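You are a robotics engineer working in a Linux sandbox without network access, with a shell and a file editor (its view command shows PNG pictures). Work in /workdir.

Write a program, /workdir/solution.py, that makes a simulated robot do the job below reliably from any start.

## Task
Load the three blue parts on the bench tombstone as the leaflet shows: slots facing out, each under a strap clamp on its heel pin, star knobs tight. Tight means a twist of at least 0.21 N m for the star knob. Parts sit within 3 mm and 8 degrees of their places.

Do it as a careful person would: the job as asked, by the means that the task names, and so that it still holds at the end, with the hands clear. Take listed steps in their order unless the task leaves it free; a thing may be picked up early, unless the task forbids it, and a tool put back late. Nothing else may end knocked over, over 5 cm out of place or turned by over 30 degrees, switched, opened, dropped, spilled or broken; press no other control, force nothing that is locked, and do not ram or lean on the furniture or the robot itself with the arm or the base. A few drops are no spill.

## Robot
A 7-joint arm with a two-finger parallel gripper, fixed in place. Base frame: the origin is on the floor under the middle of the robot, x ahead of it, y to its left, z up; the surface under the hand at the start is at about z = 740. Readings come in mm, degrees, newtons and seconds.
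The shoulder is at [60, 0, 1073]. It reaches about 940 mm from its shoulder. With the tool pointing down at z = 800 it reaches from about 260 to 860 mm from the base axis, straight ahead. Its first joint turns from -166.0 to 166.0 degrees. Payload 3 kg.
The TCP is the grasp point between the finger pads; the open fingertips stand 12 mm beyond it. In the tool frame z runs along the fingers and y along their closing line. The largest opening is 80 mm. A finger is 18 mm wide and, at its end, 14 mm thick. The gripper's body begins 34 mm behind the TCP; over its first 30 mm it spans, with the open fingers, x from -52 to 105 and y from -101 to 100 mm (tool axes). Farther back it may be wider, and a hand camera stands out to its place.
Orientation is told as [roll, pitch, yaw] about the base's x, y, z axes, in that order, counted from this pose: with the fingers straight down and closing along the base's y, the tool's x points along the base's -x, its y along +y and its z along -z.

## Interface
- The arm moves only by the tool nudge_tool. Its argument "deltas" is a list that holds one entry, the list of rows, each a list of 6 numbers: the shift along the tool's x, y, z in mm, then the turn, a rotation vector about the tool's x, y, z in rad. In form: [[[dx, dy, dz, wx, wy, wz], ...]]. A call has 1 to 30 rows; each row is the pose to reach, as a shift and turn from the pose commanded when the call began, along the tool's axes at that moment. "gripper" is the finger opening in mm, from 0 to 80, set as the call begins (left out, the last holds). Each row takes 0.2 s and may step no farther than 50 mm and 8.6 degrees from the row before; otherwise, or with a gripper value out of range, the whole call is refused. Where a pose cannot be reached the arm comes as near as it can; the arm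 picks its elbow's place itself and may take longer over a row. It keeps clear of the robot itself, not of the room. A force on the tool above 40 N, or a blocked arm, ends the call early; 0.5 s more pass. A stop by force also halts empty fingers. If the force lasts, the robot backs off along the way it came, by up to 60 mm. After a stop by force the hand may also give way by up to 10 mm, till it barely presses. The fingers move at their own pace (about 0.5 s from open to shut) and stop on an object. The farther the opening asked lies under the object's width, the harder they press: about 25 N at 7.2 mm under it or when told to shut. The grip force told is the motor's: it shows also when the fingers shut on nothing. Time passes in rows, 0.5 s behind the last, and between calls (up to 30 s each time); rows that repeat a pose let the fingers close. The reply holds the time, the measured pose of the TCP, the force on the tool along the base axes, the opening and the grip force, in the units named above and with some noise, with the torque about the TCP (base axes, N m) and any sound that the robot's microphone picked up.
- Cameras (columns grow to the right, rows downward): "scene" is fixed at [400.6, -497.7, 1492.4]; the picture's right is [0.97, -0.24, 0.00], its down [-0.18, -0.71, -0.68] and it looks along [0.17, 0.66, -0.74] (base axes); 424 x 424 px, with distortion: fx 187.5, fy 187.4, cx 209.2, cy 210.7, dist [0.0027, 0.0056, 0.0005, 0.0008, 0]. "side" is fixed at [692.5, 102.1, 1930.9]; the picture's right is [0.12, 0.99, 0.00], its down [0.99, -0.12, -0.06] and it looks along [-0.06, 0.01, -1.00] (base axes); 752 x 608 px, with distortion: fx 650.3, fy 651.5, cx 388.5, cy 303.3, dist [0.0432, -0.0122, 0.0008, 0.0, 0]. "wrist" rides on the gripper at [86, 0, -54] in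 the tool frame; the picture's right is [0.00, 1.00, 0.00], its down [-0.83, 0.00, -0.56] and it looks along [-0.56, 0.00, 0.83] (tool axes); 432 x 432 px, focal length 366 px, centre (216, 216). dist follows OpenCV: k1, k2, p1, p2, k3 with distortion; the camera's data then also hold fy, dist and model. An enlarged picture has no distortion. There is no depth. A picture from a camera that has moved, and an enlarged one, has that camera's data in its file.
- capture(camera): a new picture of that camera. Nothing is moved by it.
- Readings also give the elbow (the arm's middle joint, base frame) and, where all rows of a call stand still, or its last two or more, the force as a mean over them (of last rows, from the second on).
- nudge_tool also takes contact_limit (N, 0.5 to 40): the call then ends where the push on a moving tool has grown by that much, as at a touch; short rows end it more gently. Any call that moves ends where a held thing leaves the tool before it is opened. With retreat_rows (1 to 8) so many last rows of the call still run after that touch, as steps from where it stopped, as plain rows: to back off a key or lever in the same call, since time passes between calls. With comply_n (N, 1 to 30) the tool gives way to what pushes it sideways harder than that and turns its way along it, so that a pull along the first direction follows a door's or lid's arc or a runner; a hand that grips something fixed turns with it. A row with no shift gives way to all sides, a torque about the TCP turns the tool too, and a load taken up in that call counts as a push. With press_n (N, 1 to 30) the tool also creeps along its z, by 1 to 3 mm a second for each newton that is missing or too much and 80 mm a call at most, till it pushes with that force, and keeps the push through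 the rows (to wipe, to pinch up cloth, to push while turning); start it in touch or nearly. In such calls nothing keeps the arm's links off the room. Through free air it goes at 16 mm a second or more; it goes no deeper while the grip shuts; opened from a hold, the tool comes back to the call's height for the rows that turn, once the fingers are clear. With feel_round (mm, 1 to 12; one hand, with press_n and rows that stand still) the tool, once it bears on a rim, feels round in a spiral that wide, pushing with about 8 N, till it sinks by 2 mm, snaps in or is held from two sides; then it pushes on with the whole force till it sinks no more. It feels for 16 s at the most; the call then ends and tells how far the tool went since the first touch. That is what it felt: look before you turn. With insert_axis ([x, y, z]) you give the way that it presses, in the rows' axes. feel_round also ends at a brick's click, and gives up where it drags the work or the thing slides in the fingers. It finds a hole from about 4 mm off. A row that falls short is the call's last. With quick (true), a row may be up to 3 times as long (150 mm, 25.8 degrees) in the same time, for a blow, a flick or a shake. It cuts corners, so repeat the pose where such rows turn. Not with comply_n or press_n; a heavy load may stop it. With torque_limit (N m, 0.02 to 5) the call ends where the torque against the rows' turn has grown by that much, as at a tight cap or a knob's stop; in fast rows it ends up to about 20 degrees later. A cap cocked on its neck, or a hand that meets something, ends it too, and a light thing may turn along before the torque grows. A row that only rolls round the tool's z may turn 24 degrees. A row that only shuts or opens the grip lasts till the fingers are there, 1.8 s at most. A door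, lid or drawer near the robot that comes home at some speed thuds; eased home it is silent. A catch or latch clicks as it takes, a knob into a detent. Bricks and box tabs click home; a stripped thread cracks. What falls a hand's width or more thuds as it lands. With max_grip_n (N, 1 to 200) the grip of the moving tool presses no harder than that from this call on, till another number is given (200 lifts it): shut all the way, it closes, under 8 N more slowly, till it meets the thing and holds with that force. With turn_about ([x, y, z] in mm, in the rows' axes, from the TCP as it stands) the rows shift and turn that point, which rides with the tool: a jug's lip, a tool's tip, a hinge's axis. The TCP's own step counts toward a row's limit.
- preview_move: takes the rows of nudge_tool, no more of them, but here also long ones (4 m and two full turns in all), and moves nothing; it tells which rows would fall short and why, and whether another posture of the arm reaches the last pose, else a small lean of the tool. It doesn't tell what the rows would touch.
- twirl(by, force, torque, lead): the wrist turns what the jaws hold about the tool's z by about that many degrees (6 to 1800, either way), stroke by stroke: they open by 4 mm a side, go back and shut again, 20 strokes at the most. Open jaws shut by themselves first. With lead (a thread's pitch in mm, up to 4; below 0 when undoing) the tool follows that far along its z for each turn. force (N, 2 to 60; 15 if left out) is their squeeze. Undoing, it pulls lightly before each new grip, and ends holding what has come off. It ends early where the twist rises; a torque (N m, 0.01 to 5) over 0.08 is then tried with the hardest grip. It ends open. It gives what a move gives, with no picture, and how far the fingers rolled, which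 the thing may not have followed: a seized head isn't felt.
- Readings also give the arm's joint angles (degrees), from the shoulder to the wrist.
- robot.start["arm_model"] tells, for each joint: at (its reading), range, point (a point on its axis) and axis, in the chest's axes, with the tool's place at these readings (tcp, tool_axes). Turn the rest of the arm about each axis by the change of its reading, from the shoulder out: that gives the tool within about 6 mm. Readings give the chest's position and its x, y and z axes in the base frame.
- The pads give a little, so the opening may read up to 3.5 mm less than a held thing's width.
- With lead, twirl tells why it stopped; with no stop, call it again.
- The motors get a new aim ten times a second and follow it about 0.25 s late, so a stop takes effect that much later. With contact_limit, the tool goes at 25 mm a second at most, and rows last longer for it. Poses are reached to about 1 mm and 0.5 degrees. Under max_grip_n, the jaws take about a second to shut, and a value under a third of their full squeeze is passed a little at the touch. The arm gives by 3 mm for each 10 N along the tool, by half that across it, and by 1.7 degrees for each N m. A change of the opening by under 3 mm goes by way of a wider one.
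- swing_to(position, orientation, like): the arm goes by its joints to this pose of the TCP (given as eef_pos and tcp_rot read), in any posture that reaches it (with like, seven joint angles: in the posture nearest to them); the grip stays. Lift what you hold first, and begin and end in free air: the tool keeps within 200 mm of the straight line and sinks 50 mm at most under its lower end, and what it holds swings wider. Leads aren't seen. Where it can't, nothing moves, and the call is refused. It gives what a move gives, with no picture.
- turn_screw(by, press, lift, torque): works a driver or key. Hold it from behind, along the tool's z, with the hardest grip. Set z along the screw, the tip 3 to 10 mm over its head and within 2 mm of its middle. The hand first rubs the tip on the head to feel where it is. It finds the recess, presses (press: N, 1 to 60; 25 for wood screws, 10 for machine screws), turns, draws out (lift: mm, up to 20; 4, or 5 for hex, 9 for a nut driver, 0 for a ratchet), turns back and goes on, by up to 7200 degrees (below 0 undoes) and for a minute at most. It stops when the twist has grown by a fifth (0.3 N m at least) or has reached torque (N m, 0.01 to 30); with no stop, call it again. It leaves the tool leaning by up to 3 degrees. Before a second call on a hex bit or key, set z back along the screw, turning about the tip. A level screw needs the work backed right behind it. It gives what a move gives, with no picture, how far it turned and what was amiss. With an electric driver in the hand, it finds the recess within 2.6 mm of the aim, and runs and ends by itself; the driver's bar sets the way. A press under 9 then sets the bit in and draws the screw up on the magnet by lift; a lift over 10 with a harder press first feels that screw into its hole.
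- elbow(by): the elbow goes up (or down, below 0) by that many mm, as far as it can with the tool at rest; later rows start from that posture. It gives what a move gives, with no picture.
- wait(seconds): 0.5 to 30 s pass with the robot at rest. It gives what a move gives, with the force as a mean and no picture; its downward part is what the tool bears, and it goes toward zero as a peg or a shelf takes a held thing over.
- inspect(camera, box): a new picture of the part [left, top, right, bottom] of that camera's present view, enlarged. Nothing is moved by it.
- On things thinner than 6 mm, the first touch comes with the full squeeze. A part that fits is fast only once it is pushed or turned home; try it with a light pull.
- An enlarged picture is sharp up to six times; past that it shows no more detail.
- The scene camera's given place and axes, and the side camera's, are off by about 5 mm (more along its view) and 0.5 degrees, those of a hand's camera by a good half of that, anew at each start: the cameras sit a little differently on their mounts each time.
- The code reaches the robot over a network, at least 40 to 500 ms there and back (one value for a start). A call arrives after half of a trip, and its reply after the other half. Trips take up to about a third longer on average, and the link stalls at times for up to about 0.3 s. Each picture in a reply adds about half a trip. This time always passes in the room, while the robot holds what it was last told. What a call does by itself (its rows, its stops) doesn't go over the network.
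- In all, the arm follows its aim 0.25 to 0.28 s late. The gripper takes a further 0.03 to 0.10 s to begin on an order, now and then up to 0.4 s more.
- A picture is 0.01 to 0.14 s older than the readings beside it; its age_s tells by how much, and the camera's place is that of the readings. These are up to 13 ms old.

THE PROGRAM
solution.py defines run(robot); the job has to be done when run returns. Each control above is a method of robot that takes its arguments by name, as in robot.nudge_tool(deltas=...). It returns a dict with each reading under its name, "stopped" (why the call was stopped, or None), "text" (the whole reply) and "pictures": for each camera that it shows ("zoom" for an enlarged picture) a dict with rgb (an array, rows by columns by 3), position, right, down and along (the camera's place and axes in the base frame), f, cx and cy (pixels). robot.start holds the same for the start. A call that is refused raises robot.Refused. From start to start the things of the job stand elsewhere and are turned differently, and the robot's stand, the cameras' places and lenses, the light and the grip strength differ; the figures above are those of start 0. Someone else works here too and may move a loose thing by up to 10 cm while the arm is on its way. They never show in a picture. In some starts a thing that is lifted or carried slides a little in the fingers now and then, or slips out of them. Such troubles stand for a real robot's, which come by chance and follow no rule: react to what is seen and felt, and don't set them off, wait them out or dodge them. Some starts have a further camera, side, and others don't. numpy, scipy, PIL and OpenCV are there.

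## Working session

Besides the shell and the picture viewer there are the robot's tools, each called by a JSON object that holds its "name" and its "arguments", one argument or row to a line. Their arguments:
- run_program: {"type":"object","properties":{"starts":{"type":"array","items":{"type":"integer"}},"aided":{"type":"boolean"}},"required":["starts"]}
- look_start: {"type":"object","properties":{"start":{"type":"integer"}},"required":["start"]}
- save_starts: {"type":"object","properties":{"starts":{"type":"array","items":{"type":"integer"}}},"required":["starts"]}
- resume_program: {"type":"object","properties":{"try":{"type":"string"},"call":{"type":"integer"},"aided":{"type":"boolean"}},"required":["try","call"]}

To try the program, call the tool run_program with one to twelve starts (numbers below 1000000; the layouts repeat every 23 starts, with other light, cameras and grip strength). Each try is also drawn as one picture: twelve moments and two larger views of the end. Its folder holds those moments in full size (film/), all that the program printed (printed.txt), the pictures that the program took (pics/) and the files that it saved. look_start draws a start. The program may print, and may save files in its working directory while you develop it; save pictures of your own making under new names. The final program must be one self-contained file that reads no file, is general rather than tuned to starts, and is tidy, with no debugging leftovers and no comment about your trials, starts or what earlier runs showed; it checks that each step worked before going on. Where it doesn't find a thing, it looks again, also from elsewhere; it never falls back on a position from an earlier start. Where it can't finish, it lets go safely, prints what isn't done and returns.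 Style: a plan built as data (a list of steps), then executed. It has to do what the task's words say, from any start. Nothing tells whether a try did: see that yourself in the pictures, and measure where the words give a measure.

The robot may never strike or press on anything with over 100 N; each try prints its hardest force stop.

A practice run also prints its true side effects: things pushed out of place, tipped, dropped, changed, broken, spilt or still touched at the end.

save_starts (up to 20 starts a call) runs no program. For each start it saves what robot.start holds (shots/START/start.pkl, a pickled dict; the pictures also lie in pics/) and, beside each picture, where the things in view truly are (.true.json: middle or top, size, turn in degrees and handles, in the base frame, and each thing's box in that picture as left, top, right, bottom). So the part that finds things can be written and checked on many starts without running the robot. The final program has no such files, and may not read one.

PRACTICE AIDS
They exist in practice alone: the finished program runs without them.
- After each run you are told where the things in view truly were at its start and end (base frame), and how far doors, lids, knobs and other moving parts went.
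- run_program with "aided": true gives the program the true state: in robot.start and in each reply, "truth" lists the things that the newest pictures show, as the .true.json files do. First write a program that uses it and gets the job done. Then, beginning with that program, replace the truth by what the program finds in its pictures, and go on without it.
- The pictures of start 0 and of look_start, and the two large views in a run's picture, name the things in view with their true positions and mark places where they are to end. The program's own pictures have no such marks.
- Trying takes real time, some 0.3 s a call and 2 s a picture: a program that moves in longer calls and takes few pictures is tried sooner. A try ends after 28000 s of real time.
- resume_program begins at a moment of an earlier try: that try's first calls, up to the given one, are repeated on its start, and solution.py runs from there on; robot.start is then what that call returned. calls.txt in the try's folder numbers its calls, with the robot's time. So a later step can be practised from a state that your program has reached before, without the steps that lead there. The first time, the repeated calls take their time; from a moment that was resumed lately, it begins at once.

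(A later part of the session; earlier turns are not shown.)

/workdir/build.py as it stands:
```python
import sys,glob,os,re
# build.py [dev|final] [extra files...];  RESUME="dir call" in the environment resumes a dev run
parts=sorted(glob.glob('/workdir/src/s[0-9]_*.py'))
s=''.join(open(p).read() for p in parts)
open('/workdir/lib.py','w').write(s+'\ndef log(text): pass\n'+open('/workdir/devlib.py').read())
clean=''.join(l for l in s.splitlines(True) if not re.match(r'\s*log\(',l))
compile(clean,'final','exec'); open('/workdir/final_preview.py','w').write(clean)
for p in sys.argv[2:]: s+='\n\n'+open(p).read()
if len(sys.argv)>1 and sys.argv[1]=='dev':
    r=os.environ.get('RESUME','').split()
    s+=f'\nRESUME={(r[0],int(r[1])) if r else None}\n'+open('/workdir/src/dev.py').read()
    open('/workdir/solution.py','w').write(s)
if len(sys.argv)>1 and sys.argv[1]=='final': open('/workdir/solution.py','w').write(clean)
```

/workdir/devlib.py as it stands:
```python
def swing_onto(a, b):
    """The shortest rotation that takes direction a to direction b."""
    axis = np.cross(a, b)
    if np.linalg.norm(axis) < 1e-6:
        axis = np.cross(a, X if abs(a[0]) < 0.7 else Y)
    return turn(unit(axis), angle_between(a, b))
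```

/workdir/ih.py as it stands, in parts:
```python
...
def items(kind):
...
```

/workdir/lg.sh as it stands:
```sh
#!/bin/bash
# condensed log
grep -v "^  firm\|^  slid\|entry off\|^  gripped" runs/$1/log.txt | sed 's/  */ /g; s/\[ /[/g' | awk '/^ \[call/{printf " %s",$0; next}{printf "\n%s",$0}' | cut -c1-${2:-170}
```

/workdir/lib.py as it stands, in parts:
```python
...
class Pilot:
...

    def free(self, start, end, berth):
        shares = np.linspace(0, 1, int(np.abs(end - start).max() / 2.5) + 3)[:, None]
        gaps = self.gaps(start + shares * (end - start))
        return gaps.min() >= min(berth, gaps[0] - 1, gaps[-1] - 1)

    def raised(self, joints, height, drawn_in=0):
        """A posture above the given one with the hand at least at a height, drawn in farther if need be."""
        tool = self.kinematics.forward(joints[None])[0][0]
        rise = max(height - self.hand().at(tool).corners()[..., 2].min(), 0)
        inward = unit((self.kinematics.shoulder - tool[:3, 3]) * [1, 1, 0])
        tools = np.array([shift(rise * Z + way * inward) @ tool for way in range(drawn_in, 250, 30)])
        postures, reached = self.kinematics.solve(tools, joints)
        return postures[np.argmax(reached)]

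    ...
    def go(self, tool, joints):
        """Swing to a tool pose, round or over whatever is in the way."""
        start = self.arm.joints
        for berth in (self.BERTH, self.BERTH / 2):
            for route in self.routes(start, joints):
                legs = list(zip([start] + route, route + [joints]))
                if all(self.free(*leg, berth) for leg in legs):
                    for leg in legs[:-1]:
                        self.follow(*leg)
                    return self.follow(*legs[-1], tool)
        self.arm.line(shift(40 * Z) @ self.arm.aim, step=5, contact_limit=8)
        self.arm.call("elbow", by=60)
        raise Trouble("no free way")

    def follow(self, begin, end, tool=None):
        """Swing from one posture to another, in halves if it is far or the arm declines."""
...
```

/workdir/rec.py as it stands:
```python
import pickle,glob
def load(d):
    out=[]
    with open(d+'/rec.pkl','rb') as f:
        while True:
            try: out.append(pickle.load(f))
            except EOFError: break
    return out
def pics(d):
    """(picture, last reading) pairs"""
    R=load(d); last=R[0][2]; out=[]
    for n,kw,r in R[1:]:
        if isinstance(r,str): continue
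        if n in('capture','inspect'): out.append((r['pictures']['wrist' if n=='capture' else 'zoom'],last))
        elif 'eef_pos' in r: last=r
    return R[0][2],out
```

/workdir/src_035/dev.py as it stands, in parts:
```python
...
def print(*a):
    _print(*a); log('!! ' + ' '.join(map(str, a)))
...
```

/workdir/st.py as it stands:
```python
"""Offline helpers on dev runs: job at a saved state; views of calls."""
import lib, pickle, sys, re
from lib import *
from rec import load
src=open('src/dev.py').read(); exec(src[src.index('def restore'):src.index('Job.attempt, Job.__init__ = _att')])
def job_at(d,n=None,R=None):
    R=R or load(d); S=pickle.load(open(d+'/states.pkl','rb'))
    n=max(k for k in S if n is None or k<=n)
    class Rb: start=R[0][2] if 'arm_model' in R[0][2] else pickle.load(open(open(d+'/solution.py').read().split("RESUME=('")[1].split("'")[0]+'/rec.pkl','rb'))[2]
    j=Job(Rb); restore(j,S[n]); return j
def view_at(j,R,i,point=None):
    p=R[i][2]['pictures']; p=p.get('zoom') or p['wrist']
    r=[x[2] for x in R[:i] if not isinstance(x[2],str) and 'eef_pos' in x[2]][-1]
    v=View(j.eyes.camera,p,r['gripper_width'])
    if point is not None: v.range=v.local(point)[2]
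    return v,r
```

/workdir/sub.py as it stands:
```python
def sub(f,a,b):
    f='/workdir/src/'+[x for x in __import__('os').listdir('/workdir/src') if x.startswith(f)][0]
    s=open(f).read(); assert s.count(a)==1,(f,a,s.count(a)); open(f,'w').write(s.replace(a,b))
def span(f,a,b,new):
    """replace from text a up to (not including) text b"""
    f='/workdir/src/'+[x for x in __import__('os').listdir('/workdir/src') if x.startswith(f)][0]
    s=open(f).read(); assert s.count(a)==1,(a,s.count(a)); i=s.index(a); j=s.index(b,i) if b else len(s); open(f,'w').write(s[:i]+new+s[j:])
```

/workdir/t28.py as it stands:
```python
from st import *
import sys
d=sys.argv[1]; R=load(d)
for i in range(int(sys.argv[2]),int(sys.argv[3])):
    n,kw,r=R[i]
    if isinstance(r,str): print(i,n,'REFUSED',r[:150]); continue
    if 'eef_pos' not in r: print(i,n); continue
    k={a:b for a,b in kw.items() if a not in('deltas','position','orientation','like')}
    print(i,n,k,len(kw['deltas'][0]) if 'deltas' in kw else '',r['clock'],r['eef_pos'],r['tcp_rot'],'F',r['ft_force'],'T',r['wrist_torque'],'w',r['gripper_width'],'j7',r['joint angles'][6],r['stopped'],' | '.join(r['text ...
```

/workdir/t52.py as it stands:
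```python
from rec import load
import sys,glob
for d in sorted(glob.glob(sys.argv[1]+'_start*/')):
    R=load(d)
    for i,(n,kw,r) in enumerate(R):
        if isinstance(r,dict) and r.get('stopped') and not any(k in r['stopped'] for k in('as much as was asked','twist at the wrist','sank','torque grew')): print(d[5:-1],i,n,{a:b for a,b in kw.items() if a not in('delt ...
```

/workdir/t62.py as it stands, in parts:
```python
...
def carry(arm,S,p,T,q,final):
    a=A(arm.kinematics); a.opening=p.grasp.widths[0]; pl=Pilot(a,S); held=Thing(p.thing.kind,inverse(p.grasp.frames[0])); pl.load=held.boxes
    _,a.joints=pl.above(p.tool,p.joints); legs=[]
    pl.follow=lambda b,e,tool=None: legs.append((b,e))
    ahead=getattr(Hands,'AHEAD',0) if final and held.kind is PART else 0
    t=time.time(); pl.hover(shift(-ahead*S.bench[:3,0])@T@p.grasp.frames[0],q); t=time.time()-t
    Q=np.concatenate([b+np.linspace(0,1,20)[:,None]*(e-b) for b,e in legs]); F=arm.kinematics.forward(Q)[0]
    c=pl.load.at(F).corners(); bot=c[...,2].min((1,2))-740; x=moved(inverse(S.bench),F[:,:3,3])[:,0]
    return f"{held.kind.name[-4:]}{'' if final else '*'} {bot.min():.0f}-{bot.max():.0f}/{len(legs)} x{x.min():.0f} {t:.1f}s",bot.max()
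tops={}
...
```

{"name": "run_program", "arguments": {
  "starts": [230,231,232,233,234,236,238,242,243,247,251,252]
}}

```text
start 230: the program ran to its end; ended at 1394 s after 455 calls; force stops 0; side effects: none; picture: runs/037_start230/film.png
truly, at the start (base frame, mm): blue part middle [780.0, 286.0, 792.0], turned -103.0 degrees; heel pin middle [759.0, -91.0, 757.0], turned -56.0 degrees; strap clamp middle [505.0, 1.0, 748.0], turned 7.0 degrees; blue part middle [611.0, 483.0, 792.0], turned -86.0 degrees; heel pin middle [541.0, -400.0, 757.0], turned 15.0 degrees; strap clamp middle [404.0, -79.0, 748.0], turned -110.0 degrees; blue part middle [658.0, 397.0, 804.0], turned 86.0 degrees; heel pin middle [724.0, -172.0, 757.0], turned 29.0 degrees; strap clamp middle [755.0, -279.0, 748.0], turned 22.0 degrees; star knob middle [820.0, -163.0, 750.0], turned -80.0 degrees; star knob middle [831.0, -280.0, 750.0], turned -17.0 degrees; star knob middle [448.0, -176.0, 750.0], turned -90.0 degrees
truly, at the end (base frame, mm): blue part middle [636.0, 20.0, 850.0], turned -90.0 degrees; heel pin middle [696.0, 20.0, 889.0], turned -161.0 degrees; strap clamp middle [667.0, 20.0, 910.0], turned -90.0 degrees; blue part middle [636.0, 200.0, 850.0], turned -90.0 degrees; heel pin middle [696.0, 110.0, 889.0], turned 21.0 degrees; strap clamp middle [666.0, 199.0, 910.0], turned -90.0 degrees; blue part middle [635.0, 110.0, 850.0], turned -90.0 degrees; heel pin middle [696.0, 200.0, 889.0], turned -94.0 degrees; strap clamp middle [666.0, 110.0, 910.0], turned -90.0 degrees; star knob middle [666.0, 200.0, 928.0], turned 15.0 degrees; star knob middle [666.0, 20.0, 928.0], turned 133.0 degrees; star knob middle [666.0, 110.0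, 928.0], turned 13.0 degrees
load star knob at the middle station: the star knob is not where it was
The tombstone is loaded and the knobs are tight.

start 231: the program ran to its end; ended at 1465 s after 541 calls; force stops 0; side effects: none; picture: runs/037_start231/film.png
truly, at the start (base frame, mm): blue part middle [879.0, 345.0, 792.0], turned 102.0 degrees; heel pin middle [850.0, -321.0, 757.0], turned 117.0 degrees; strap clamp middle [490.0, -83.0, 748.0], turned 6.0 degrees; blue part middle [616.0, 387.0, 804.0], turned -31.0 degrees; heel pin middle [600.0, -103.0, 757.0], turned -148.0 degrees; strap clamp middle [753.0, -315.0, 748.0], turned 7.0 degrees; blue part middle [707.0, 449.0, 804.0], turned 122.0 degrees; heel pin middle [539.0, 29.0, 757.0], turned -158.0 degrees; strap clamp middle [648.0, -216.0, 748.0], turned -116.0 degrees; star knob middle [744.0, -229.0, 750.0], turned -24.0 degrees; star knob middle [816.0, 96.0, 750.0], turned -130.0 degrees; star knob middle [567.0, -346.0, 750.0], turned -49.0 degrees
truly, at the end (base frame, mm): blue part middle [685.0, 20.0, 850.0], turned -90.0 degrees; heel pin middle [746.0, 20.0, 889.0], turned -65.0 degrees; strap clamp middle [717.0, 109.0, 910.0], turned -90.0 degrees; blue part middle [685.0, 200.0, 850.0], turned -90.0 degrees; heel pin middle [746.0, 200.0, 889.0], turned -126.0 degrees; strap clamp middle [716.0, 200.0, 910.0], turned -90.0 degrees; blue part middle [685.0, 110.0, 850.0], turned -90.0 degrees; heel pin middle [746.0, 110.0, 889.0], turned 115.0 degrees; strap clamp middle [716.0, 20.0, 910.0], turned -90.0 degrees; star knob middle [716.0, 200.0, 928.0], turned -155.0 degrees; star knob middle [716.0, 20.0, 928.0], turned 82.0 degrees;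 star knob middle [716.0, 110.0, 928.0], turned 84.0 degrees
load star knob at the right station: the arm was stopped on its way (the held thing left the tool; the commanded pose is now the measured one)
The tombstone is loaded and the knobs are tight.

start 232: the program ran to its end; ended at 1709 s after 645 calls; force stops 0; side effects: none; picture: runs/037_start232/film.png
truly, at the start (base frame, mm): blue part middle [726.0, -372.0, 792.0], turned 159.0 degrees; heel pin middle [481.0, -160.0, 757.0], turned 31.0 degrees; strap clamp middle [200.0, -617.0, 748.0], turned -85.0 degrees; blue part middle [732.0, -177.0, 792.0], turned -44.0 degrees; heel pin middle [424.0, -718.0, 757.0], turned 101.0 degrees; strap clamp middle [175.0, -497.0, 748.0], turned 52.0 degrees; blue part middle [775.0, -234.0, 792.0], turned 122.0 degrees; heel pin middle [663.0, -354.0, 757.0], turned 97.0 degrees; strap clamp middle [338.0, -619.0, 748.0], turned -145.0 degrees; star knob middle [249.0, -677.0, 750.0], turned -38.0 degrees; star knob middle [463.0, -608.0, 750.0], turned -69.0 degrees; star knob middle [615.0, -420.0, 750.0], turned 38.0 degrees
truly, at the end (base frame, mm): blue part middle [464.0, -364.0, 850.0], turned -135.0 degrees; heel pin middle [570.0, -344.0, 889.0], turned 11.0 degrees; strap clamp middle [550.0, -323.0, 910.0], turned -135.0 degrees; blue part middle [591.0, -237.0, 850.0], turned -135.0 degrees; heel pin middle [634.0, -280.0, 889.0], turned 80.0 degrees; strap clamp middle [487.0, -387.0, 910.0], turned -135.0 degrees; blue part middle [527.0, -301.0, 850.0], turned -136.0 degrees; heel pin middle [507.0, -407.0, 889.0], turned 51.0 degrees; strap clamp middle [613.0, -259.0, 910.0], turned -135.0 degrees; star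 knob middle [549.0, -322.0, 928.0], turned -146.0 degrees; star knob middle [612.0, -259.0, 928.0], turned 34.0 degrees; star knob middle [485.0, -386.0, 928.0], turned 158.0 degrees
load heel pin at the right station: the heel pin did not come up well
load heel pin at the right station: the heel pin is not where it was
load strap clamp at the middle station: the strap clamp is not where it was
The tombstone is loaded and the knobs are tight.

start 233: the program ran to its end; ended at 1675 s after 555 calls; force stops 0; side effects: none; picture: runs/037_start233/film.png
truly, at the start (base frame, mm): blue part middle [666.0, 388.0, 792.0], turned 1.0 degrees; heel pin middle [497.0, -427.0, 757.0], turned -110.0 degrees; strap clamp middle [688.0, -345.0, 748.0], turned 48.0 degrees; blue part middle [650.0, 203.0, 792.0], turned 5.0 degrees; heel pin middle [526.0, -159.0, 757.0], turned 118.0 degrees; strap clamp middle [459.0, -28.0, 748.0], turned 34.0 degrees; blue part middle [478.0, 299.0, 766.0], turned -76.0 degrees; heel pin middle [767.0, 55.0, 757.0], turned -63.0 degrees; strap clamp middle [735.0, -461.0, 748.0], turned 80.0 degrees; star knob middle [782.0, -244.0, 750.0], turned 122.0 degrees; star knob middle [499.0, -224.0, 750.0], turned 97.0 degrees; star knob middle [611.0, -184.0, 750.0], turned -133.0 degrees
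truly, at the end (base frame, mm): blue part middle [636.0, 10.0, 850.0], turned -90.0 degrees; heel pin middle [696.0, 10.0, 889.0], turned -132.0 degrees; strap clamp middle [666.0, 10.0, 910.0], turned -90.0 degrees; blue part middle [636.0, 100.0, 850.0], turned -89.0 degrees; heel pin middle [696.0, 100.0, 889.0], turned -61.0 degrees; strap clamp middle [667.0, 100.0, 910.0], turned -91.0 degrees; blue part middle [636.0, -80.0, 850.0], turned -90.0 degrees; heel pin middle [696.0, -80.0, 889.0], turned -57.0 degrees; strap clamp middle [668.0, -80.0, 910.0], turned -90.0 degrees; star knob middle [666.0, -80.0, 928.0], turned -168.0 degrees; star knob middle [666.0, 10.0, 928.0], turned -168.0 degrees; star knob middle [666.0, 100.0, 928.0], turned -108.0 degrees
load blue part at the right station: the arm was stopped on its way (the held thing left the tool; the commanded pose is now the measured one)
load star knob at the left station: the star knob did not come up well
The tombstone is loaded and the knobs are tight.

start 234: the program ran to its end; ended at 1470 s after 519 calls; force stops 0; side effects: none; picture: runs/037_start234/film.png
truly, at the start (base frame, mm): blue part middle [753.0, 539.0, 766.0], turned 80.0 degrees; heel pin middle [744.0, -93.0, 757.0], turned -112.0 degrees; strap clamp middle [534.0, 151.0, 748.0], turned -25.0 degrees; blue part middle [514.0, 238.0, 792.0], turned -55.0 degrees; heel pin middle [773.0, -284.0, 757.0], turned 163.0 degrees; strap clamp middle [496.0, 21.0, 748.0], turned 147.0 degrees; blue part middle [828.0, 369.0, 792.0], turned 33.0 degrees; heel pin middle [814.0, 61.0, 757.0], turned 30.0 degrees; strap clamp middle [495.0, -316.0, 748.0], turned -26.0 degrees; star knob middle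 [814.0, -189.0, 750.0], turned 120.0 degrees; star knob middle [795.0, 1.0, 750.0], turned 51.0 degrees; star knob middle [705.0, -160.0, 750.0], turned 52.0 degrees
truly, at the end (base frame, mm): blue part middle [635.0, 20.0, 850.0], turned 90.0 degrees; heel pin middle [696.0, 20.0, 889.0], turned -9.0 degrees; strap clamp middle [667.0, 20.0, 910.0], turned -90.0 degrees; blue part middle [635.0, 110.0, 850.0], turned -90.0 degrees; heel pin middle [696.0, 110.0, 889.0], turned -73.0 degrees; strap clamp middle [666.0, 200.0, 910.0], turned -90.0 degrees; blue part middle [635.0, 200.0, 850.0], turned -90.0 degrees; heel pin middle [696.0, 200.0, 889.0], turned -123.0 degrees; strap clamp middle [668.0, 110.0, 910.0], turned -89.0 degrees; star knob middle [666.0, 110.0, 928.0], turned -107.0 degrees; star knob middle [666.0, 20.0, 928.0], turned -107.0 degrees; star knob middle [666.0, 200.0, 928.0], turned -106.0 degrees
The tombstone is loaded and the knobs are tight.

start 236: the program ran to its end; ended at 1461 s after 499 calls; force stops 0; side effects: none; picture: runs/037_start236/film.png
truly, at the start (base frame, mm): blue part middle [867.0, 374.0, 754.0], turned 108.0 degrees; heel pin middle [513.0, -359.0, 757.0], turned 166.0 degrees; strap clamp middle [634.0, -337.0, 748.0], turned -161.0 degrees; blue part middle [686.0, 445.0, 754.0], turned -1.0 degrees; heel pin middle [813.0, -264.0, 757.0], turned 69.0 degrees; strap clamp middle [523.0, -263.0, 748.0], turned 143.0 degrees; blue part middle [813.0, 61.0, 792.0], turned 168.0 degrees; heel pin middle [585.0, -422.0, 757.0], turned -179.0 degrees; strap clamp middle [421.0, -322.0, 748.0], turned -132.0 degrees; star knob middle [634.0, -530.0, 750.0], turned -27.0 degrees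; star knob middle [759.0, -334.0, 750.0], turned -43.0 degrees; star knob middle [719.0, -422.0, 750.0], turned 51.0 degrees
truly, at the end (base frame, mm): blue part middle [636.0, -80.0, 850.0], turned 90.0 degrees; heel pin middle [696.0, 10.0, 889.0], turned -62.0 degrees; strap clamp middle [668.0, 100.0, 910.0], turned -90.0 degrees; blue part middle [636.0, 100.0, 850.0], turned 90.0 degrees; heel pin middle [696.0, -80.0, 889.0], turned -163.0 degrees; strap clamp middle [667.0, -81.0, 910.0], turned -90.0 degrees; blue part middle [635.0, 10.0, 850.0], turned -91.0 degrees; heel pin middle [696.0, 100.0, 889.0], turned -100.0 degrees; strap clamp middle [667.0, 10.0, 910.0], turned -90.0 degrees; star knob middle [666.0, 100.0, 928.0], turned 13.0 degrees; star knob middle [666.0, 10.0, 928.0], turned 16.0 degrees; star knob middle [666.0, -80.0, 928.0], turned 134.0 degrees
The tombstone is loaded and the knobs are tight.

start 238: the program ran to its end; ended at 1419 s after 480 calls; force stops 0; side effects: none; picture: runs/037_start238/film.png
truly, at the start (base frame, mm): blue part middle [727.0, -120.0, 792.0], turned 38.0 degrees; heel pin middle [795.0, -344.0, 757.0], turned -93.0 degrees; strap clamp middle [541.0, -584.0, 748.0], turned 57.0 degrees; blue part middle [862.0, -37.0, 792.0], turned -71.0 degrees; heel pin middle [580.0, -552.0, 757.0], turned -65.0 degrees; strap clamp middle [359.0, -582.0, 748.0], turned 38.0 degrees; blue part middle [730.0, -7.0, 792.0], turned -48.0 degrees; heel pin middle [749.0, -370.0, 757.0], turned 53.0 degrees; strap clamp middle [358.0, -464.0, 748.0], turned 175.0 degrees; star knob middle [682.0, -458.0, 750.0], turned 94.0 degrees; star knob middle [322.0, -718.0, 750.0], turned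 101.0 degrees; star knob middle [336.0, -347.0, 750.0], turned -76.0 degrees
truly, at the end (base frame, mm): blue part middle [598.0, -301.0, 850.0], turned -135.0 degrees; heel pin middle [641.0, -343.0, 889.0], turned -66.0 degrees; strap clamp middle [684.0, -259.0, 910.0], turned -135.0 degrees; blue part middle [662.0, -237.0, 850.0], turned -135.0 degrees; heel pin middle [704.0, -280.0, 889.0], turned 9.0 degrees; strap clamp middle [621.0, -324.0, 910.0], turned -135.0 degrees; blue part middle [535.0, -364.0, 850.0], turned -135.0 degrees; heel pin middle [577.0, -407.0, 889.0], turned -99.0 degrees; strap clamp middle [557.0, -386.0, 910.0], turned -136.0 degrees; star knob middle [556.0, -386.0, 928.0], turned 152.0 degrees; star knob middle [620.0, -322.0, 928.0], turned 93.0 degrees; star knob middle [683.0, -259.0, 928.0], turned 32.0 degrees
The tombstone is loaded and the knobs are tight.

start 242: the program ran to its end; ended at 1571 s after 562 calls; force stops 0; side effects: none; picture: runs/037_start242/film.png
truly, at the start (base frame, mm): blue part middle [663.0, -281.0, 792.0], turned 143.0 degrees; heel pin middle [412.0, -278.0, 749.0], turned 18.0 degrees; strap clamp middle [220.0, -687.0, 748.0], turned 131.0 degrees; blue part middle [565.0, -145.0, 792.0], turned 6.0 degrees; heel pin middle [97.0, -765.0, 757.0], turned -166.0 degrees; strap clamp middle [319.0, -292.0, 748.0], turned 167.0 degrees; blue part middle [811.0, -281.0, 804.0], turned -92.0 degrees; heel pin middle [207.0, -593.0, 757.0], turned 147.0 degrees; strap clamp middle [537.0, -578.0, 748.0], turned 105.0 degrees; star knob middle [329.0, -812.0, 750.0], turned -141.0 degrees; star knob middle [174.0, -767.0, 750.0], turned 127.0 degrees; star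 knob middle [335.0, -647.0, 750.0], turned -159.0 degrees
truly, at the end (base frame, mm): blue part middle [428.0, -471.0, 850.0], turned -135.0 degrees; heel pin middle [471.0, -513.0, 889.0], turned 142.0 degrees; strap clamp middle [450.0, -493.0, 910.0], turned -135.0 degrees; blue part middle [492.0, -407.0, 850.0], turned -134.0 degrees; heel pin middle [534.0, -450.0, 889.0], turned 142.0 degrees; strap clamp middle [578.0, -366.0, 910.0], turned -135.0 degrees; blue part middle [556.0, -343.0, 850.0], turned -135.0 degrees; heel pin middle [598.0, -386.0, 889.0], turned 91.0 degrees; strap clamp middle [513.0, -429.0, 910.0], turned -135.0 degrees; star knob middle [450.0, -492.0, 928.0], turned -87.0 degrees; star knob middle [513.0, -429.0, 928.0], turned -146.0 degrees; star knob middle [577.0, -365.0, 928.0], turned -87.0 degrees
clear: the strap clamp is not where it was
load heel pin at the right station: the heel pin did not come up well
The tombstone is loaded and the knobs are tight.

start 243: the program ran to its end; ended at 1386 s after 451 calls; force stops 1, the hardest at 40 N; side effects: none; picture: runs/037_start243/film.png
truly, at the start (base frame, mm): blue part middle [535.0, 434.0, 792.0], turned -153.0 degrees; heel pin middle [716.0, -54.0, 757.0], turned -128.0 degrees; strap clamp middle [665.0, -235.0, 748.0], turned -45.0 degrees; blue part middle [576.0, 322.0, 804.0], turned -110.0 degrees; heel pin middle [749.0, 46.0, 749.0], turned 87.0 degrees; strap clamp middle [399.0, -60.0, 748.0], turned -175.0 degrees; blue part middle [814.0, 356.0, 754.0], turned -69.0 degrees; heel pin middle [789.0, -301.0, 757.0], turned -19.0 degrees; strap clamp middle [683.0, -351.0, 748.0], turned -96.0 degrees; star knob middle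 [560.0, -385.0, 750.0], turned 103.0 degrees; star knob middle [703.0, -425.0, 750.0], turned -137.0 degrees; star knob middle [629.0, -425.0, 750.0], turned 152.0 degrees
truly, at the end (base frame, mm): blue part middle [585.0, 60.0, 850.0], turned -90.0 degrees; heel pin middle [646.0, 150.0, 889.0], turned -145.0 degrees; strap clamp middle [617.0, 150.0, 910.0], turned -90.0 degrees; blue part middle [585.0, 150.0, 850.0], turned -90.0 degrees; heel pin middle [646.0, -30.0, 889.0], turned -149.0 degrees; strap clamp middle [617.0, -29.0, 910.0], turned -90.0 degrees; blue part middle [585.0, -30.0, 850.0], turned 90.0 degrees; heel pin middle [646.0, 60.0, 889.0], turned 34.0 degrees; strap clamp middle [618.0, 60.0, 910.0], turned -91.0 degrees; star knob middle [616.0, 60.0, 928.0], turned -165.0 degrees; star knob middle [616.0, 150.0, 928.0], turned 78.0 degrees; star knob middle [616.0, -30.0, 928.0], turned -163.0 degrees
load strap clamp at the left station: the arm was stopped on its way (the force on the tool passed its limit at 40 N (the readings are from after the stop); the commanded pose is now the measured one)
The tombstone is loaded and the knobs are tight.

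start 247: the program ran to its end; ended at 1385 s after 444 calls; force stops 0; side effects: none; picture: runs/037_start247/film.png
truly, at the start (base frame, mm): blue part middle [706.0, 250.0, 804.0], turned 54.0 degrees; heel pin middle [636.0, -247.0, 757.0], turned -15.0 degrees; strap clamp middle [706.0, -477.0, 748.0], turned 172.0 degrees; blue part middle [512.0, 131.0, 754.0], turned 130.0 degrees; heel pin middle [764.0, -157.0, 757.0], turned 161.0 degrees; strap clamp middle [505.0, -405.0, 748.0], turned -72.0 degrees; blue part middle [793.0, 121.0, 792.0], turned 91.0 degrees; heel pin middle [615.0, -307.0, 757.0], turned -135.0 degrees; strap clamp middle [811.0, -248.0, 748.0], turned 60.0 degrees; star knob middle [840.0, -63.0, 750.0], turned 74.0 degrees; star knob middle [666.0, -369.0, 750.0], turned 161.0 degrees; star knob middle [528.0, -192.0, 750.0], turned 93.0 degrees
truly, at the end (base frame, mm): blue part middle [636.0, -40.0, 850.0], turned -90.0 degrees; heel pin middle [696.0, 50.0, 889.0], turned 67.0 degrees; strap clamp middle [667.0, -130.0, 910.0], turned -90.0 degrees; blue part middle [635.0, -130.0, 850.0], turned -91.0 degrees; heel pin middle [696.0, -130.0, 889.0], turned 154.0 degrees; strap clamp middle [666.0, -39.0, 910.0], turned -90.0 degrees; blue part middle [635.0, 50.0, 850.0], turned -90.0 degrees; heel pin middle [696.0, -40.0, 889.0], turned 148.0 degrees; strap clamp middle [667.0, 50.0, 910.0], turned -90.0 degrees; star knob middle [666.0, -130.0, 928.0], turned -161.0 degrees; star knob middle [666.0, -40.0, 928.0], turned -102.0 degrees; star knob middle [666.0, 50.0, 928.0], turned -165.0 degrees
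The tombstone is loaded and the knobs are tight.

start 251: the program ran to its end; ended at 1686 s after 557 calls; force stops 0; side effects: none; picture: runs/037_start251/film.png
truly, at the start (base frame, mm): blue part middle [449.0, 446.0, 766.0], turned 18.0 degrees; heel pin middle [772.0, 149.0, 757.0], turned 117.0 degrees; strap clamp middle [652.0, -184.0, 748.0], turned 86.0 degrees; blue part middle [630.0, 361.0, 775.0], turned -162.0 degrees; heel pin middle [508.0, 2.0, 757.0], turned -5.0 degrees; strap clamp middle [449.0, -77.0, 748.0], turned 6.0 degrees; blue part middle [761.0, 398.0, 792.0], turned 93.0 degrees; heel pin middle [602.0, -135.0, 757.0], turned -6.0 degrees; strap clamp middle [628.0, -334.0, 748.0], turned 24.0 degrees; star knob middle [786.0, -52.0, 750.0], turned -180.0 degrees; star knob middle [805.0, -277.0, 750.0], turned -155.0 degrees; star knob middle [746.0, -128.0, 750.0], turned 118.0 degrees
truly, at the end (base frame, mm): blue part middle [586.0, 250.0, 850.0], turned -90.0 degrees; heel pin middle [646.0, 250.0, 889.0], turned 134.0 degrees; strap clamp middle [617.0, 69.0, 910.0], turned -90.0 degrees; blue part middle [585.0, 70.0, 850.0], turned 90.0 degrees; heel pin middle [646.0, 70.0, 889.0], turned -42.0 degrees; strap clamp middle [616.0, 251.0, 910.0], turned -90.0 degrees; blue part middle [586.0, 160.0, 850.0], turned -90.0 degrees; heel pin middle [646.0, 160.0, 889.0], turned -2.0 degrees; strap clamp middle [617.0, 161.0, 910.0], turned -90.0 degrees; star knob middle [616.0, 250.0, 928.0], turned -45.0 degrees; star knob middle [616.0, 70.0, 928.0], turned -43.0 degrees; star knob middle [616.0, 160.0, 928.0], turned -162.0 degrees
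load blue part at the right station: the blue part is not where it was
The tombstone is loaded and the knobs are tight.

start 252: the program ran to its end; ended at 1683 s after 545 calls; force stops 0; side effects: none; picture: runs/037_start252/film.png
truly, at the start (base frame, mm): blue part middle [607.0, 419.0, 754.0], turned 155.0 degrees; heel pin middle [447.0, -175.0, 757.0], turned 158.0 degrees; strap clamp middle [346.0, -276.0, 748.0], turned 22.0 degrees; blue part middle [534.0, 373.0, 754.0], turned 0.0 degrees; heel pin middle [484.0, -48.0, 757.0], turned -143.0 degrees; strap clamp middle [453.0, -356.0, 748.0], turned 170.0 degrees; blue part middle [741.0, 130.0, 792.0], turned 131.0 degrees; heel pin middle [476.0, -265.0, 749.0], turned 89.0 degrees; strap clamp middle [617.0, -563.0, 748.0], turned 40.0 degrees; star knob middle [674.0, -370.0, 750.0], turned -121.0 degrees; star knob middle [779.0, -469.0, 750.0], turned -125.0 degrees; star knob middle [504.0, -375.0, 750.0], turned 91.0 degrees
truly, at the end (base frame, mm): blue part middle [585.0, -130.0, 850.0], turned 90.0 degrees; heel pin middle [646.0, -40.0, 889.0], turned -150.0 degrees; strap clamp middle [617.0, -41.0, 910.0], turned -90.0 degrees; blue part middle [586.0, 50.0, 850.0], turned 90.0 degrees; heel pin middle [646.0, 50.0, 889.0], turned -107.0 degrees; strap clamp middle [617.0, -130.0, 910.0], turned -90.0 degrees; blue part middle [585.0, -40.0, 850.0], turned 90.0 degrees; heel pin middle [646.0, -130.0, 889.0], turned 119.0 degrees; strap clamp middle [618.0, 49.0, 910.0], turned -90.0 degrees; star knob middle [616.0, -40.0, 928.0], turned -44.0 degrees; star knob middle [616.0, -130.0, 928.0], turned 138.0 degrees; star knob middle [616.0, 50.0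, 928.0], turned -102.0 degrees
load blue part at the middle station: the arm was stopped on its way (the held thing left the tool; the commanded pose is now the measured one)
load strap clamp at the right station: the strap clamp is not where it was
The tombstone is loaded and the knobs are tight.
```

```bash
cd /workdir && export OMP_NUM_THREADS=1 OPENBLAS_NUM_THREADS=1; cp -r src src_037; python3 t52.py runs/037; ./lg.sh 037_start243 200 | grep -n -B8 -A12 "force on the tool"
```

```text
037_start231 454 swing_to {} [712.6, 10.1, 969.2] the held thing left the tool; the commanded pose is now the measured o
037_start232 210 nudge_tool {} [664.6, -354.4, 869.8] stopped in row 9: the held thing left the tool; the commanded pose is 
037_start233 120 swing_to {} [522.8, 177.3, 971.8] the held thing left the tool; the commanded pose is now the measured o
037_start233 422 nudge_tool {} [783.4, -243.1, 878.6] stopped in row 9: the held thing left the tool; the commanded pose is 
037_start242 215 nudge_tool {} [415.7, -285.2, 848.3] stopped in row 8: the held thing left the tool; the commanded pose is 
037_start243 252 swing_to {} [628.9, -58.4, 923.2] the force on the tool passed its limit at 40 N (the readings are from 
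037_start252 45 swing_to {} [603.8, 15.9, 988.2] the held thing left the tool; the commanded pose is now the measured o
46-load strap clamp at the middle station (519 s)  [call 214]
47- strap clamp at [682.6 -350.6 748. ] cost 0.8 lean 0 grasp [2. 0. 14.5]
48- confirm 0.81 [-0.2 -0. -0. ] -0.1
49- left 19.0 early 0.0 off [-0.2 -1.1 19. ] force [-0.2, 1.1, -0.4]
50- felt: left -0.5 off [1.1 0.1 -0.5] chest axes: [[1.0, 0.0, 0.0006], [0.0, 1.0, 0.0], [-0.0006, 0.0, 1.0]]
51-load strap clamp at the left station (581 s)  [call 237]
52- strap clamp at [665.1 -234.9 748. ] cost 0.8 lean 7 grasp [1.2 0. 14.4]
53- confirm 0.84 [0.2 -0.4 -0. ] -0.3
54:!! load strap clamp at the left station: the arm was stopped on its way (the force on the tool passed its limit at 40 N (the readings are from after the stop); the commanded pose is now the measured o
55-load strap clamp at the left station (613 s)  [call 252]
56-load strap clamp at the left station (616 s)  [call 254]
57- left 0.1 early 0.0 off [0.6 0.6 0.1] force [-0.8, 0.6, 0.2]
58-load strap clamp at the right station (632 s)  [call 262]
59- strap clamp at [398.5 -60.5 748. ] cost 1.1 lean 8 grasp [2.8 0. 14.4]
60- confirm 0.87 [0.1 0.1 -0. ] -0.1
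61- left -0.0 early 0.0 off [-0.4 0.8 -0. ] force [-0.5, -1.1, 0.5]
62-inspect strap clamp (681 s)  [call 288]
63- blue part 0.0 0.80 [-0.3 -0.1 -1.4] 0.0
64- blue part 90.0 0.83 [0. -0.2 -0.9] 0.3
65- blue part -90.0 0.82 [-0.6 0.1 -1.1] -0.5
66- strap clamp 0.0 0.71 [1.2 0.1 -0.7] -0.9
67- strap clamp 90.0 0.68 [0.6 0.6 -0.8] -0.3
68- strap clamp -90.0 0.80 [-0. 0.8 -0.7] 0.2
69-load star knob at the middle station (700 s)  [call 297]
70- star knob at [560.1 -384.5 750.5] cost 0.0 lean 0 grasp [0. 0. 15.5]
71- confirm 0.94 [-0.3 -0.1 0. ] 0.1
72- left -0.4 early 0.0 off [0.2 0. -0.4] force [-0.2, -0.2, -0.5]
73: pulled 0.0 from 941.9 [-4.6, -1.4, 0.3] stopped in row 9: the force on the tool changed by as much as was asked; the commanded pose now lies on the row's line, as far along as the tool got -60.7
74-tighten star knob at the middle station (754 s)  [call 323]
75- twirl [616.1 60.2 938.2] 824.4 [17.4 11.9 -11.2 124.9 2.5 42.8 105.2] None 1120.0
76- twirl [616. 60. 933.7] 904.4 [-1.4 12.6 7.7 124.2 -2.4 43.6 -51.2] the twist at the wrist rose to the torque asked for 934.0
77- roll stopped in row 3: the torque grew by the amount asked; the commanded pose is now the measured one j7 -83.0
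78- twists [0.62, 0.33, 0.43, 0.44] grip 30.8 j7 -76.1
79-load star knob at the left station (923 s)  [call 344]
80- star knob at [702.6 -425.4 750.5] cost 0.0 lean 0 grasp [0. 0. 15.5]
81- confirm 0.97 [-0.2 0.1 0. ] 0.2
82- left -0.6 early 0.0 off [0.3 0.2 -0.6] force [-0.7, 0.5, -0.7]
83: pulled 0.0 from 941.3 [1.3, 2.6, -0.2] stopped in row 7: the force on the tool changed by as much as was asked; the commanded pose now lies on the row's line, as far along as the tool got -52.0
84-tighten star knob at the left station (979 s)  [call 372]
85- twirl [616. 149.9 938.6] 1051.0 [23.9 14.4 -8.9 121. 1.8 44.6 104.6] None 1110.0
86- twirl [616. 150. 935.5] 1131.3 [-2.7 15.3 18.3 120.7 -7. 44.9 -96.8] the twist at the wrist rose to the torque asked for 959.0
87- roll stopped in row 4: the torque grew by the amount asked; the commanded pose is now the measured one j7 -75.7
88- twists [0.44, 0.63, 0.52] grip 28.9 j7 -71.5
89-load star knob at the right station (1145 s)  [call 392]
90- star knob at [628.7 -424.8 750.5] cost 0.0 lean 0 grasp [0. 0. 15.5]
91- confirm 0.95 [-0.1 0.1 0. ] -0.5
92- left -0.6 early 0.0 off [-0. 0.1 -0.6] force [0.0, -0.3, 0.8]
93- pulled 0.0 from 940.9 [1.1, -2.8, -5.1] None -39.2
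94-tighten star knob at the right station (1195 s)  [call 418]
95- twirl [615.8 -30.4 938.3] 1266.6 [10.5 11.7 -13.9 125.1 4.4 43.2 99.4] None 1110.0
```

```bash
cd /workdir && export OMP_NUM_THREADS=1 OPENBLAS_NUM_THREADS=1 && python3 t28.py runs/037_start243 246 258; python3 - <<'E'
from rec import load
R=load('runs/037_start243')
for i in range(248,254):
    n,kw,r=R[i]
    print(i,n,{k:([round(x,1) for x in v] if isinstance(v,list) and not isinstance(v[0],list) else v) for k,v in kw.items() if k!='deltas'})
    if isinstance(r,dict): print('   ',r.get('joint angles'),r.get('text','').splitlines()[-1][:200])
E
```

```text
246 capture
247 swing_to {}  602.4 [665.3, -234.4, 782.9] [0.1, -7.3, 44.8] F [0.0, 0.2, 0.3] T [-0.03, -0.02, 0.0] w 35.9 j7 -77.0 None 
248 nudge_tool {'contact_limit': 5.0} 10 605.2 [665.4, -234.6, 754.3] [0.1, -7.3, 44.8] F [0.0, -0.7, -0.1] T [0.03, -0.01, -0.01] w 35.9 j7 -77.4 None 
249 nudge_tool {'gripper': 24.0} 3 606.8 [665.5, -234.7, 754.6] [0.1, -7.3, 44.8] F [1.2, -0.5, 0.1] T [-0.04, 0.0, -0.02] w 25.7 j7 -77.4 None chest axes: [[1.0, 0.0, 0.0], [0.0, 1.0, 0.0], [0.0, 0.0, 1.0]]
250 nudge_tool {'gripper': 0.0} 3 608.3 [665.5, -234.7, 754.6] [0.1, -7.3, 44.8] F [0.2, -0.3, 0.0] T [0.05, -0.02, 0.01] w 25.9 j7 -77.4 None chest axes: [[1.0, 0.0, 0.0], [0.0, 1.0, 0.0], [0.0, 0.0, 1.0]]
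251 nudge_tool {} 9 610.9 [666.4, -233.3, 884.6] [0.1, -7.2, 44.8] F [-0.7, -0.6, -1.3] T [0.03, 0.01, -0.01] w 25.9 j7 -74.4 None 
252 swing_to {}  613.0 [628.9, -58.4, 923.2] [-0.7, -5.5, 25.0] F [0.4, -3.3, -3.7] T [-0.03, -0.01, 0.02] w 25.9 j7 -34.7 the force on the tool passed its limit at 40 N (the readings are from after the stop); the commanded pose is now the measured one stopped: the force on the tool passed its limit at 40 N (the readings are from after the stop); the commanded pose is now the measured one
253 nudge_tool {} 2 614.1 [628.9, -58.4, 923.2] [-0.7, -5.5, 25.1] F [1.5, -3.5, -3.6] T [-0.03, 0.0, -0.01] w 25.9 j7 -34.7 None chest axes: [[1.0, 0.0, -0.0001], [0.0, 1.0, 0.0001], [0.0001, -0.0001, 1.0]] | stops so far: 1, the hardest at 40 N
254 nudge_tool {} 3 615.5 [627.4, -56.7, 963.5] [-0.6, -5.5, 25.1] F [-0.1, -0.1, -1.5] T [-0.01, 0.02, 0.0] w 25.9 j7 -34.1 None stops so far: 1, the hardest at 40 N
255 swing_to {}  617.9 [618.0, 150.5, 966.4] [0.0, -7.3, 0.4] F [-0.8, 0.0, -1.7] T [0.0, 0.02, 0.0] w 25.9 j7 18.0 None 
256 capture
257 nudge_tool {'contact_limit': 5.0} 2 620.0 [616.7, 149.6, 948.5] [-0.2, -7.8, -0.1] F [-0.5, 0.1, -2.7] T [-0.02, 0.02, 0.03] w 25.9 j7 19.2 None stops so far: 1, the hardest at 40 N
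248 nudge_tool {'contact_limit': 5.0}
    [-22.7, 44.6, 1.0, 103.7, 12.3, 29.6, -77.4] chest axes: [[1.0, 0.0, 0.0], [0.0, 1.0, 0.0], [0.0, 0.0, 1.0]]
249 nudge_tool {'gripper': 24.0}
    [-22.7, 44.5, 1.0, 103.7, 12.3, 29.5, -77.4] chest axes: [[1.0, 0.0, 0.0], [0.0, 1.0, 0.0], [0.0, 0.0, 1.0]]
250 nudge_tool {'gripper': 0.0}
    [-22.7, 44.5, 1.0, 103.7, 12.3, 29.5, -77.4] chest axes: [[1.0, 0.0, 0.0], [0.0, 1.0, 0.0], [0.0, 0.0, 1.0]]
251 nudge_tool {}
    [-22.1, 29.5, 0.0, 106.8, 10.2, 41.4, -74.4] chest axes: [[1.0, 0.0, -0.0001], [0.0, 1.0, 0.0], [0.0001, 0.0, 1.0]]
252 swing_to {'position': [615.1, -28.9, 929.2], 'orientation': [-0.0, -5.3, 22.4], 'like': [-3.5, 10.8, 0.2, 129.0, 3.8, 35.5, -28.7]}
    [-4.8, 13.6, -1.4, 126.1, 4.5, 35.3, -34.7] stopped: the force on the tool passed its limit at 40 N (the readings are from after the stop); the commanded pose is now the measured one
253 nudge_tool {}
    [-4.8, 13.6, -1.4, 126.1, 4.5, 35.3, -34.7] stops so far: 1, the hardest at 40 N
```

```bash
cd /workdir && export OMP_NUM_THREADS=1 OPENBLAS_NUM_THREADS=1 && python3 - <<'E'
from sub import *
span('s5','    def free(self','    def raised(','''    def free(self, postures, berth):
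        """Whether the way through some postures keeps a berth, or near its ends at least what room they have."""
        if np.any(self.gaps(np.array(postures))[1:-1] < berth):
            return False
        for start, end in zip(postures, postures[1:]):
            shares = np.linspace(0, 1, int(np.abs(end - start).max() / 2.5) + 3)[:, None]
            gaps = self.gaps(start + shares * (end - start))
            if gaps.min() < min(berth, gaps[0] - 1, gaps[-1] - 1):
                return False
        return True

''')
sub('s5','''                legs = list(zip([start] + route, route + [joints]))
                if all(self.free(*leg, berth) for leg in legs):
                    for leg in legs[:-1]:
                        self.follow(*leg)
                    return self.follow(*legs[-1], tool)
''','''                postures = [start] + route
                if self.free(postures + [joints], berth):
                    for begin, end in zip(postures, route):
                        self.follow(begin, end)
                    return self.follow(postures[-1], joints, tool)
''')
s=open('t62.py').read()
s=s.replace("np.linspace(0,1,20)","np.linspace(0,1,100)").replace("x{x.min():.0f} {t:.1f}s","x{x.min():.0f} g{pl.gaps(Q).min():.0f}")
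open('t62.py','w').write(s)
E
grep -n "\.free(" src/*.py; python3 build.py && python3 t62.py 0 1 2 4 8 12 13 21
```

```text
src/s5_pilot.py:62:                if self.free(postures + [joints], berth):
0 part 128-150/2 x-107 g31 | part 128-135/1 x-70 g23 | part 128-240/3 x-70 g38 |  pin 130-213/1 x-110 g25 |  pin 130-213/2 x46 g22 |  pin 130-213/2 x47 g24 | lamp 130-215/2 x18 g26 | lamp 130-213/2 x-245 g23 | lamp 140-215/2 x-146 g25 | knob 129-216/2 x16 g22 | knob 129-264/3 x-203 g30 | knob* 129-132/1 x-200 g40 | knob 130-216/1 x-200 g23
1 part 128-151/2 x-95 g25 | part 128-132/1 x-84 g38 | part* 118-130/1 x-238 g40 | part 128-130/1 x-240 g33 |  pin 130-213/2 x-129 g23 |  pin 130-213/2 x-161 g23 |  pin 130-213/1 x48 g25 | lamp 130-215/2 x-51 g26 | lamp 130-213/2 x-210 g24 | lamp 130-212/2 x18 g24 | knob 129-216/2 x16 g22 | knob 129-251/3 x-133 g30
2 part 128-246/3 x-70 g26 | part 128-180/2 x-70 g22 | part* 130-138/1 x-240 g34 | part 128-145/2 x-240 g30 |  pin 130-213/2 x-158 g23 |  pin 130-213/1 x47 g26 |  pin 130-213/1 x47 g25 | lamp 130-215/2 x-23 g26 | lamp 130-215/2 x-126 g26 | lamp 130-212/2 x18 g23 | knob 129-216/2 x16 g28 | knob 129-250/2 x16 g25 | knob* 129-137/1 x-200 g21 | knob 130-216/1 x-200 g23
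4 part 128-130/1 x-136 g40 | part* 130-138/1 x-240 g40 | part 126-130/1 x-240 g38 | part* 52-130/1 x-240 g40 | part 128-130/1 x-240 g31 |  pin 130-213/1 x46 g26 |  pin 130-213/1 x46 g25 |  pin 130-213/2 x47 g24 | lamp 130-215/2 x-155 g26 | lamp 130-212/2 x-165 g23 | knob 129-216/2 x16 g24 | knob 129-250/3 x16 g30
8 part 129-145/2 x-96 g36 | part 129-146/2 x-70 g36 | part 129-145/2 x-129 g30 |  pin 130-214/1 x46 g25 |  pin 130-214/1 x46 g25 |  pin 130-214/1 x46 g26 | lamp 130-215/2 x18 g26 | lamp 130-215/2 x14 g26 | lamp 130-215/2 x-68 g26 | knob 129-217/2 x16 g21 | knob 129-266/3 x-167 g30 | knob* 129-143/1 x-200 g40 | knob 130-217/1 x-200 g22
12 part 125-130/1 x-148 g40 | part 129-182/2 x-70 g30 | part 129-220/3 x-70 g33 |  pin 130-214/1 x-41 g26 |  pin 130-215/2 x-85 g27 |  pin* 130-132/1 x-194 g38 |  pin 130-215/2 x-189 g23 | lamp 130-215/2 x-9 g26 | lamp 130-213/2 x-218 g24 | knob 129-217/2 x15 g27 | knob 129-251/3 x16 g30 | knob* 129-139/1 x-201 g40 | knob 130-217/1 x-200 g22
13 part 129-146/2 x-82 g23 | part 129-133/1 x-70 g31 | part* 119-145/2 x-223 g40 | part 125-130/1 x-220 g38 |  pin 130-214/1 x46 g27 |  pin 130-214/2 x47 g26 |  pin 130-209/2 x51 g22 | lamp 130-213/2 x18 g23 | lamp 130-215/2 x17 g25 | lamp 130-213/2 x-202 g24 | knob 129-217/2 x-40 g21 | knob 129-250/2 x16 g30 | knob 129-217/1 x16 g25
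21 part* 130-155/1 x-160 g40 | part 127-130/1 x-160 g24 | part* 94-146/2 x-197 g24 | part 128-215/3 x-160 g29 | part* 130-250/3 x-160 g25 | part 125-130/1 x-160 g36 |  pin 130-213/1 x46 g26 |  pin 130-213/2 x2 g27 |  pin 130-213/2 x-137 g22 | lamp 130-215/2 x18 g26 | lamp 130-221/2 x-151 g26 | lamp 130-212/2 x18 g24 | knob 129-216/2 x16 g27 | knob 129-250/2 x16 g26 | knob 129-216/1 x16 g30
{'blue part': [130.0, 145.0, 152.0, 243.0], 'heel pin': [213.0, 213.0, 214.0, 215.0], 'strap clamp': [213.0, 215.0, 215.0, 215.0], 'star knob': [216.0, 217.0, 250.0, 261.0]}
```

```bash
cd /workdir && export OMP_NUM_THREADS=1 OPENBLAS_NUM_THREADS=1 && cat > t63.py <<'E'
"""Stats of part fits per run: in-hand share, entry, felt."""
import sys,glob,re,numpy as np
for run in sys.argv[1:]:
    st={}
    for d in sorted(glob.glob(f'runs/{run}_start*/')):
        kind=None; firm=None
        for l in open(d+'log.txt'):
            m=re.match(r'\s+(blue part|heel pin|strap clamp|star knob) at ',l)
            if m: kind=m.group(1)
            m=re.match(r'\s+firm ([-\d.]+)',l)
            if m: firm=float(m.group(1))
            m=re.match(r'\s+left ([-\d.]+)',l)
            if m: st.setdefault(kind,[]).append((firm if firm is not None else np.nan,float(m.group(1))))
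    for k,v in st.items():
        v=np.array(v); print(run,k,len(v),'share',np.nanpercentile(v[:,0],[0,10,50]).round(2),'needed feeling',(v[:,1]>7).sum())
E
python3 t63.py 033 036 037; python3 build.py dev
```

```text
033 blue part 36 share [0.88 0.92 0.95] needed feeling 4
033 heel pin 33 share [0.   0.   0.84] needed feeling 10
033 strap clamp 33 share [0.   0.79 0.88] needed feeling 1
033 star knob 33 share [0.39 0.79 0.92] needed feeling 0
036 blue part 35 share [0.9  0.93 0.95] needed feeling 6
036 heel pin 33 share [0.   0.1  0.91] needed feeling 8
036 strap clamp 33 share [0.   0.71 0.9 ] needed feeling 0
036 star knob 33 share [0.   0.71 0.93] needed feeling 0
037 blue part 36 share [0.83 0.92 0.95] needed feeling 7
037 heel pin 36 share [0.   0.16 0.89] needed feeling 8
037 strap clamp 36 share [0.75 0.81 0.9 ] needed feeling 1
037 star knob 36 share [0.22 0.79 0.92] needed feeling 0
```

```bash
cd /workdir; rm -rf src_037; cp -r src src_038
```

```text
(no output)
```

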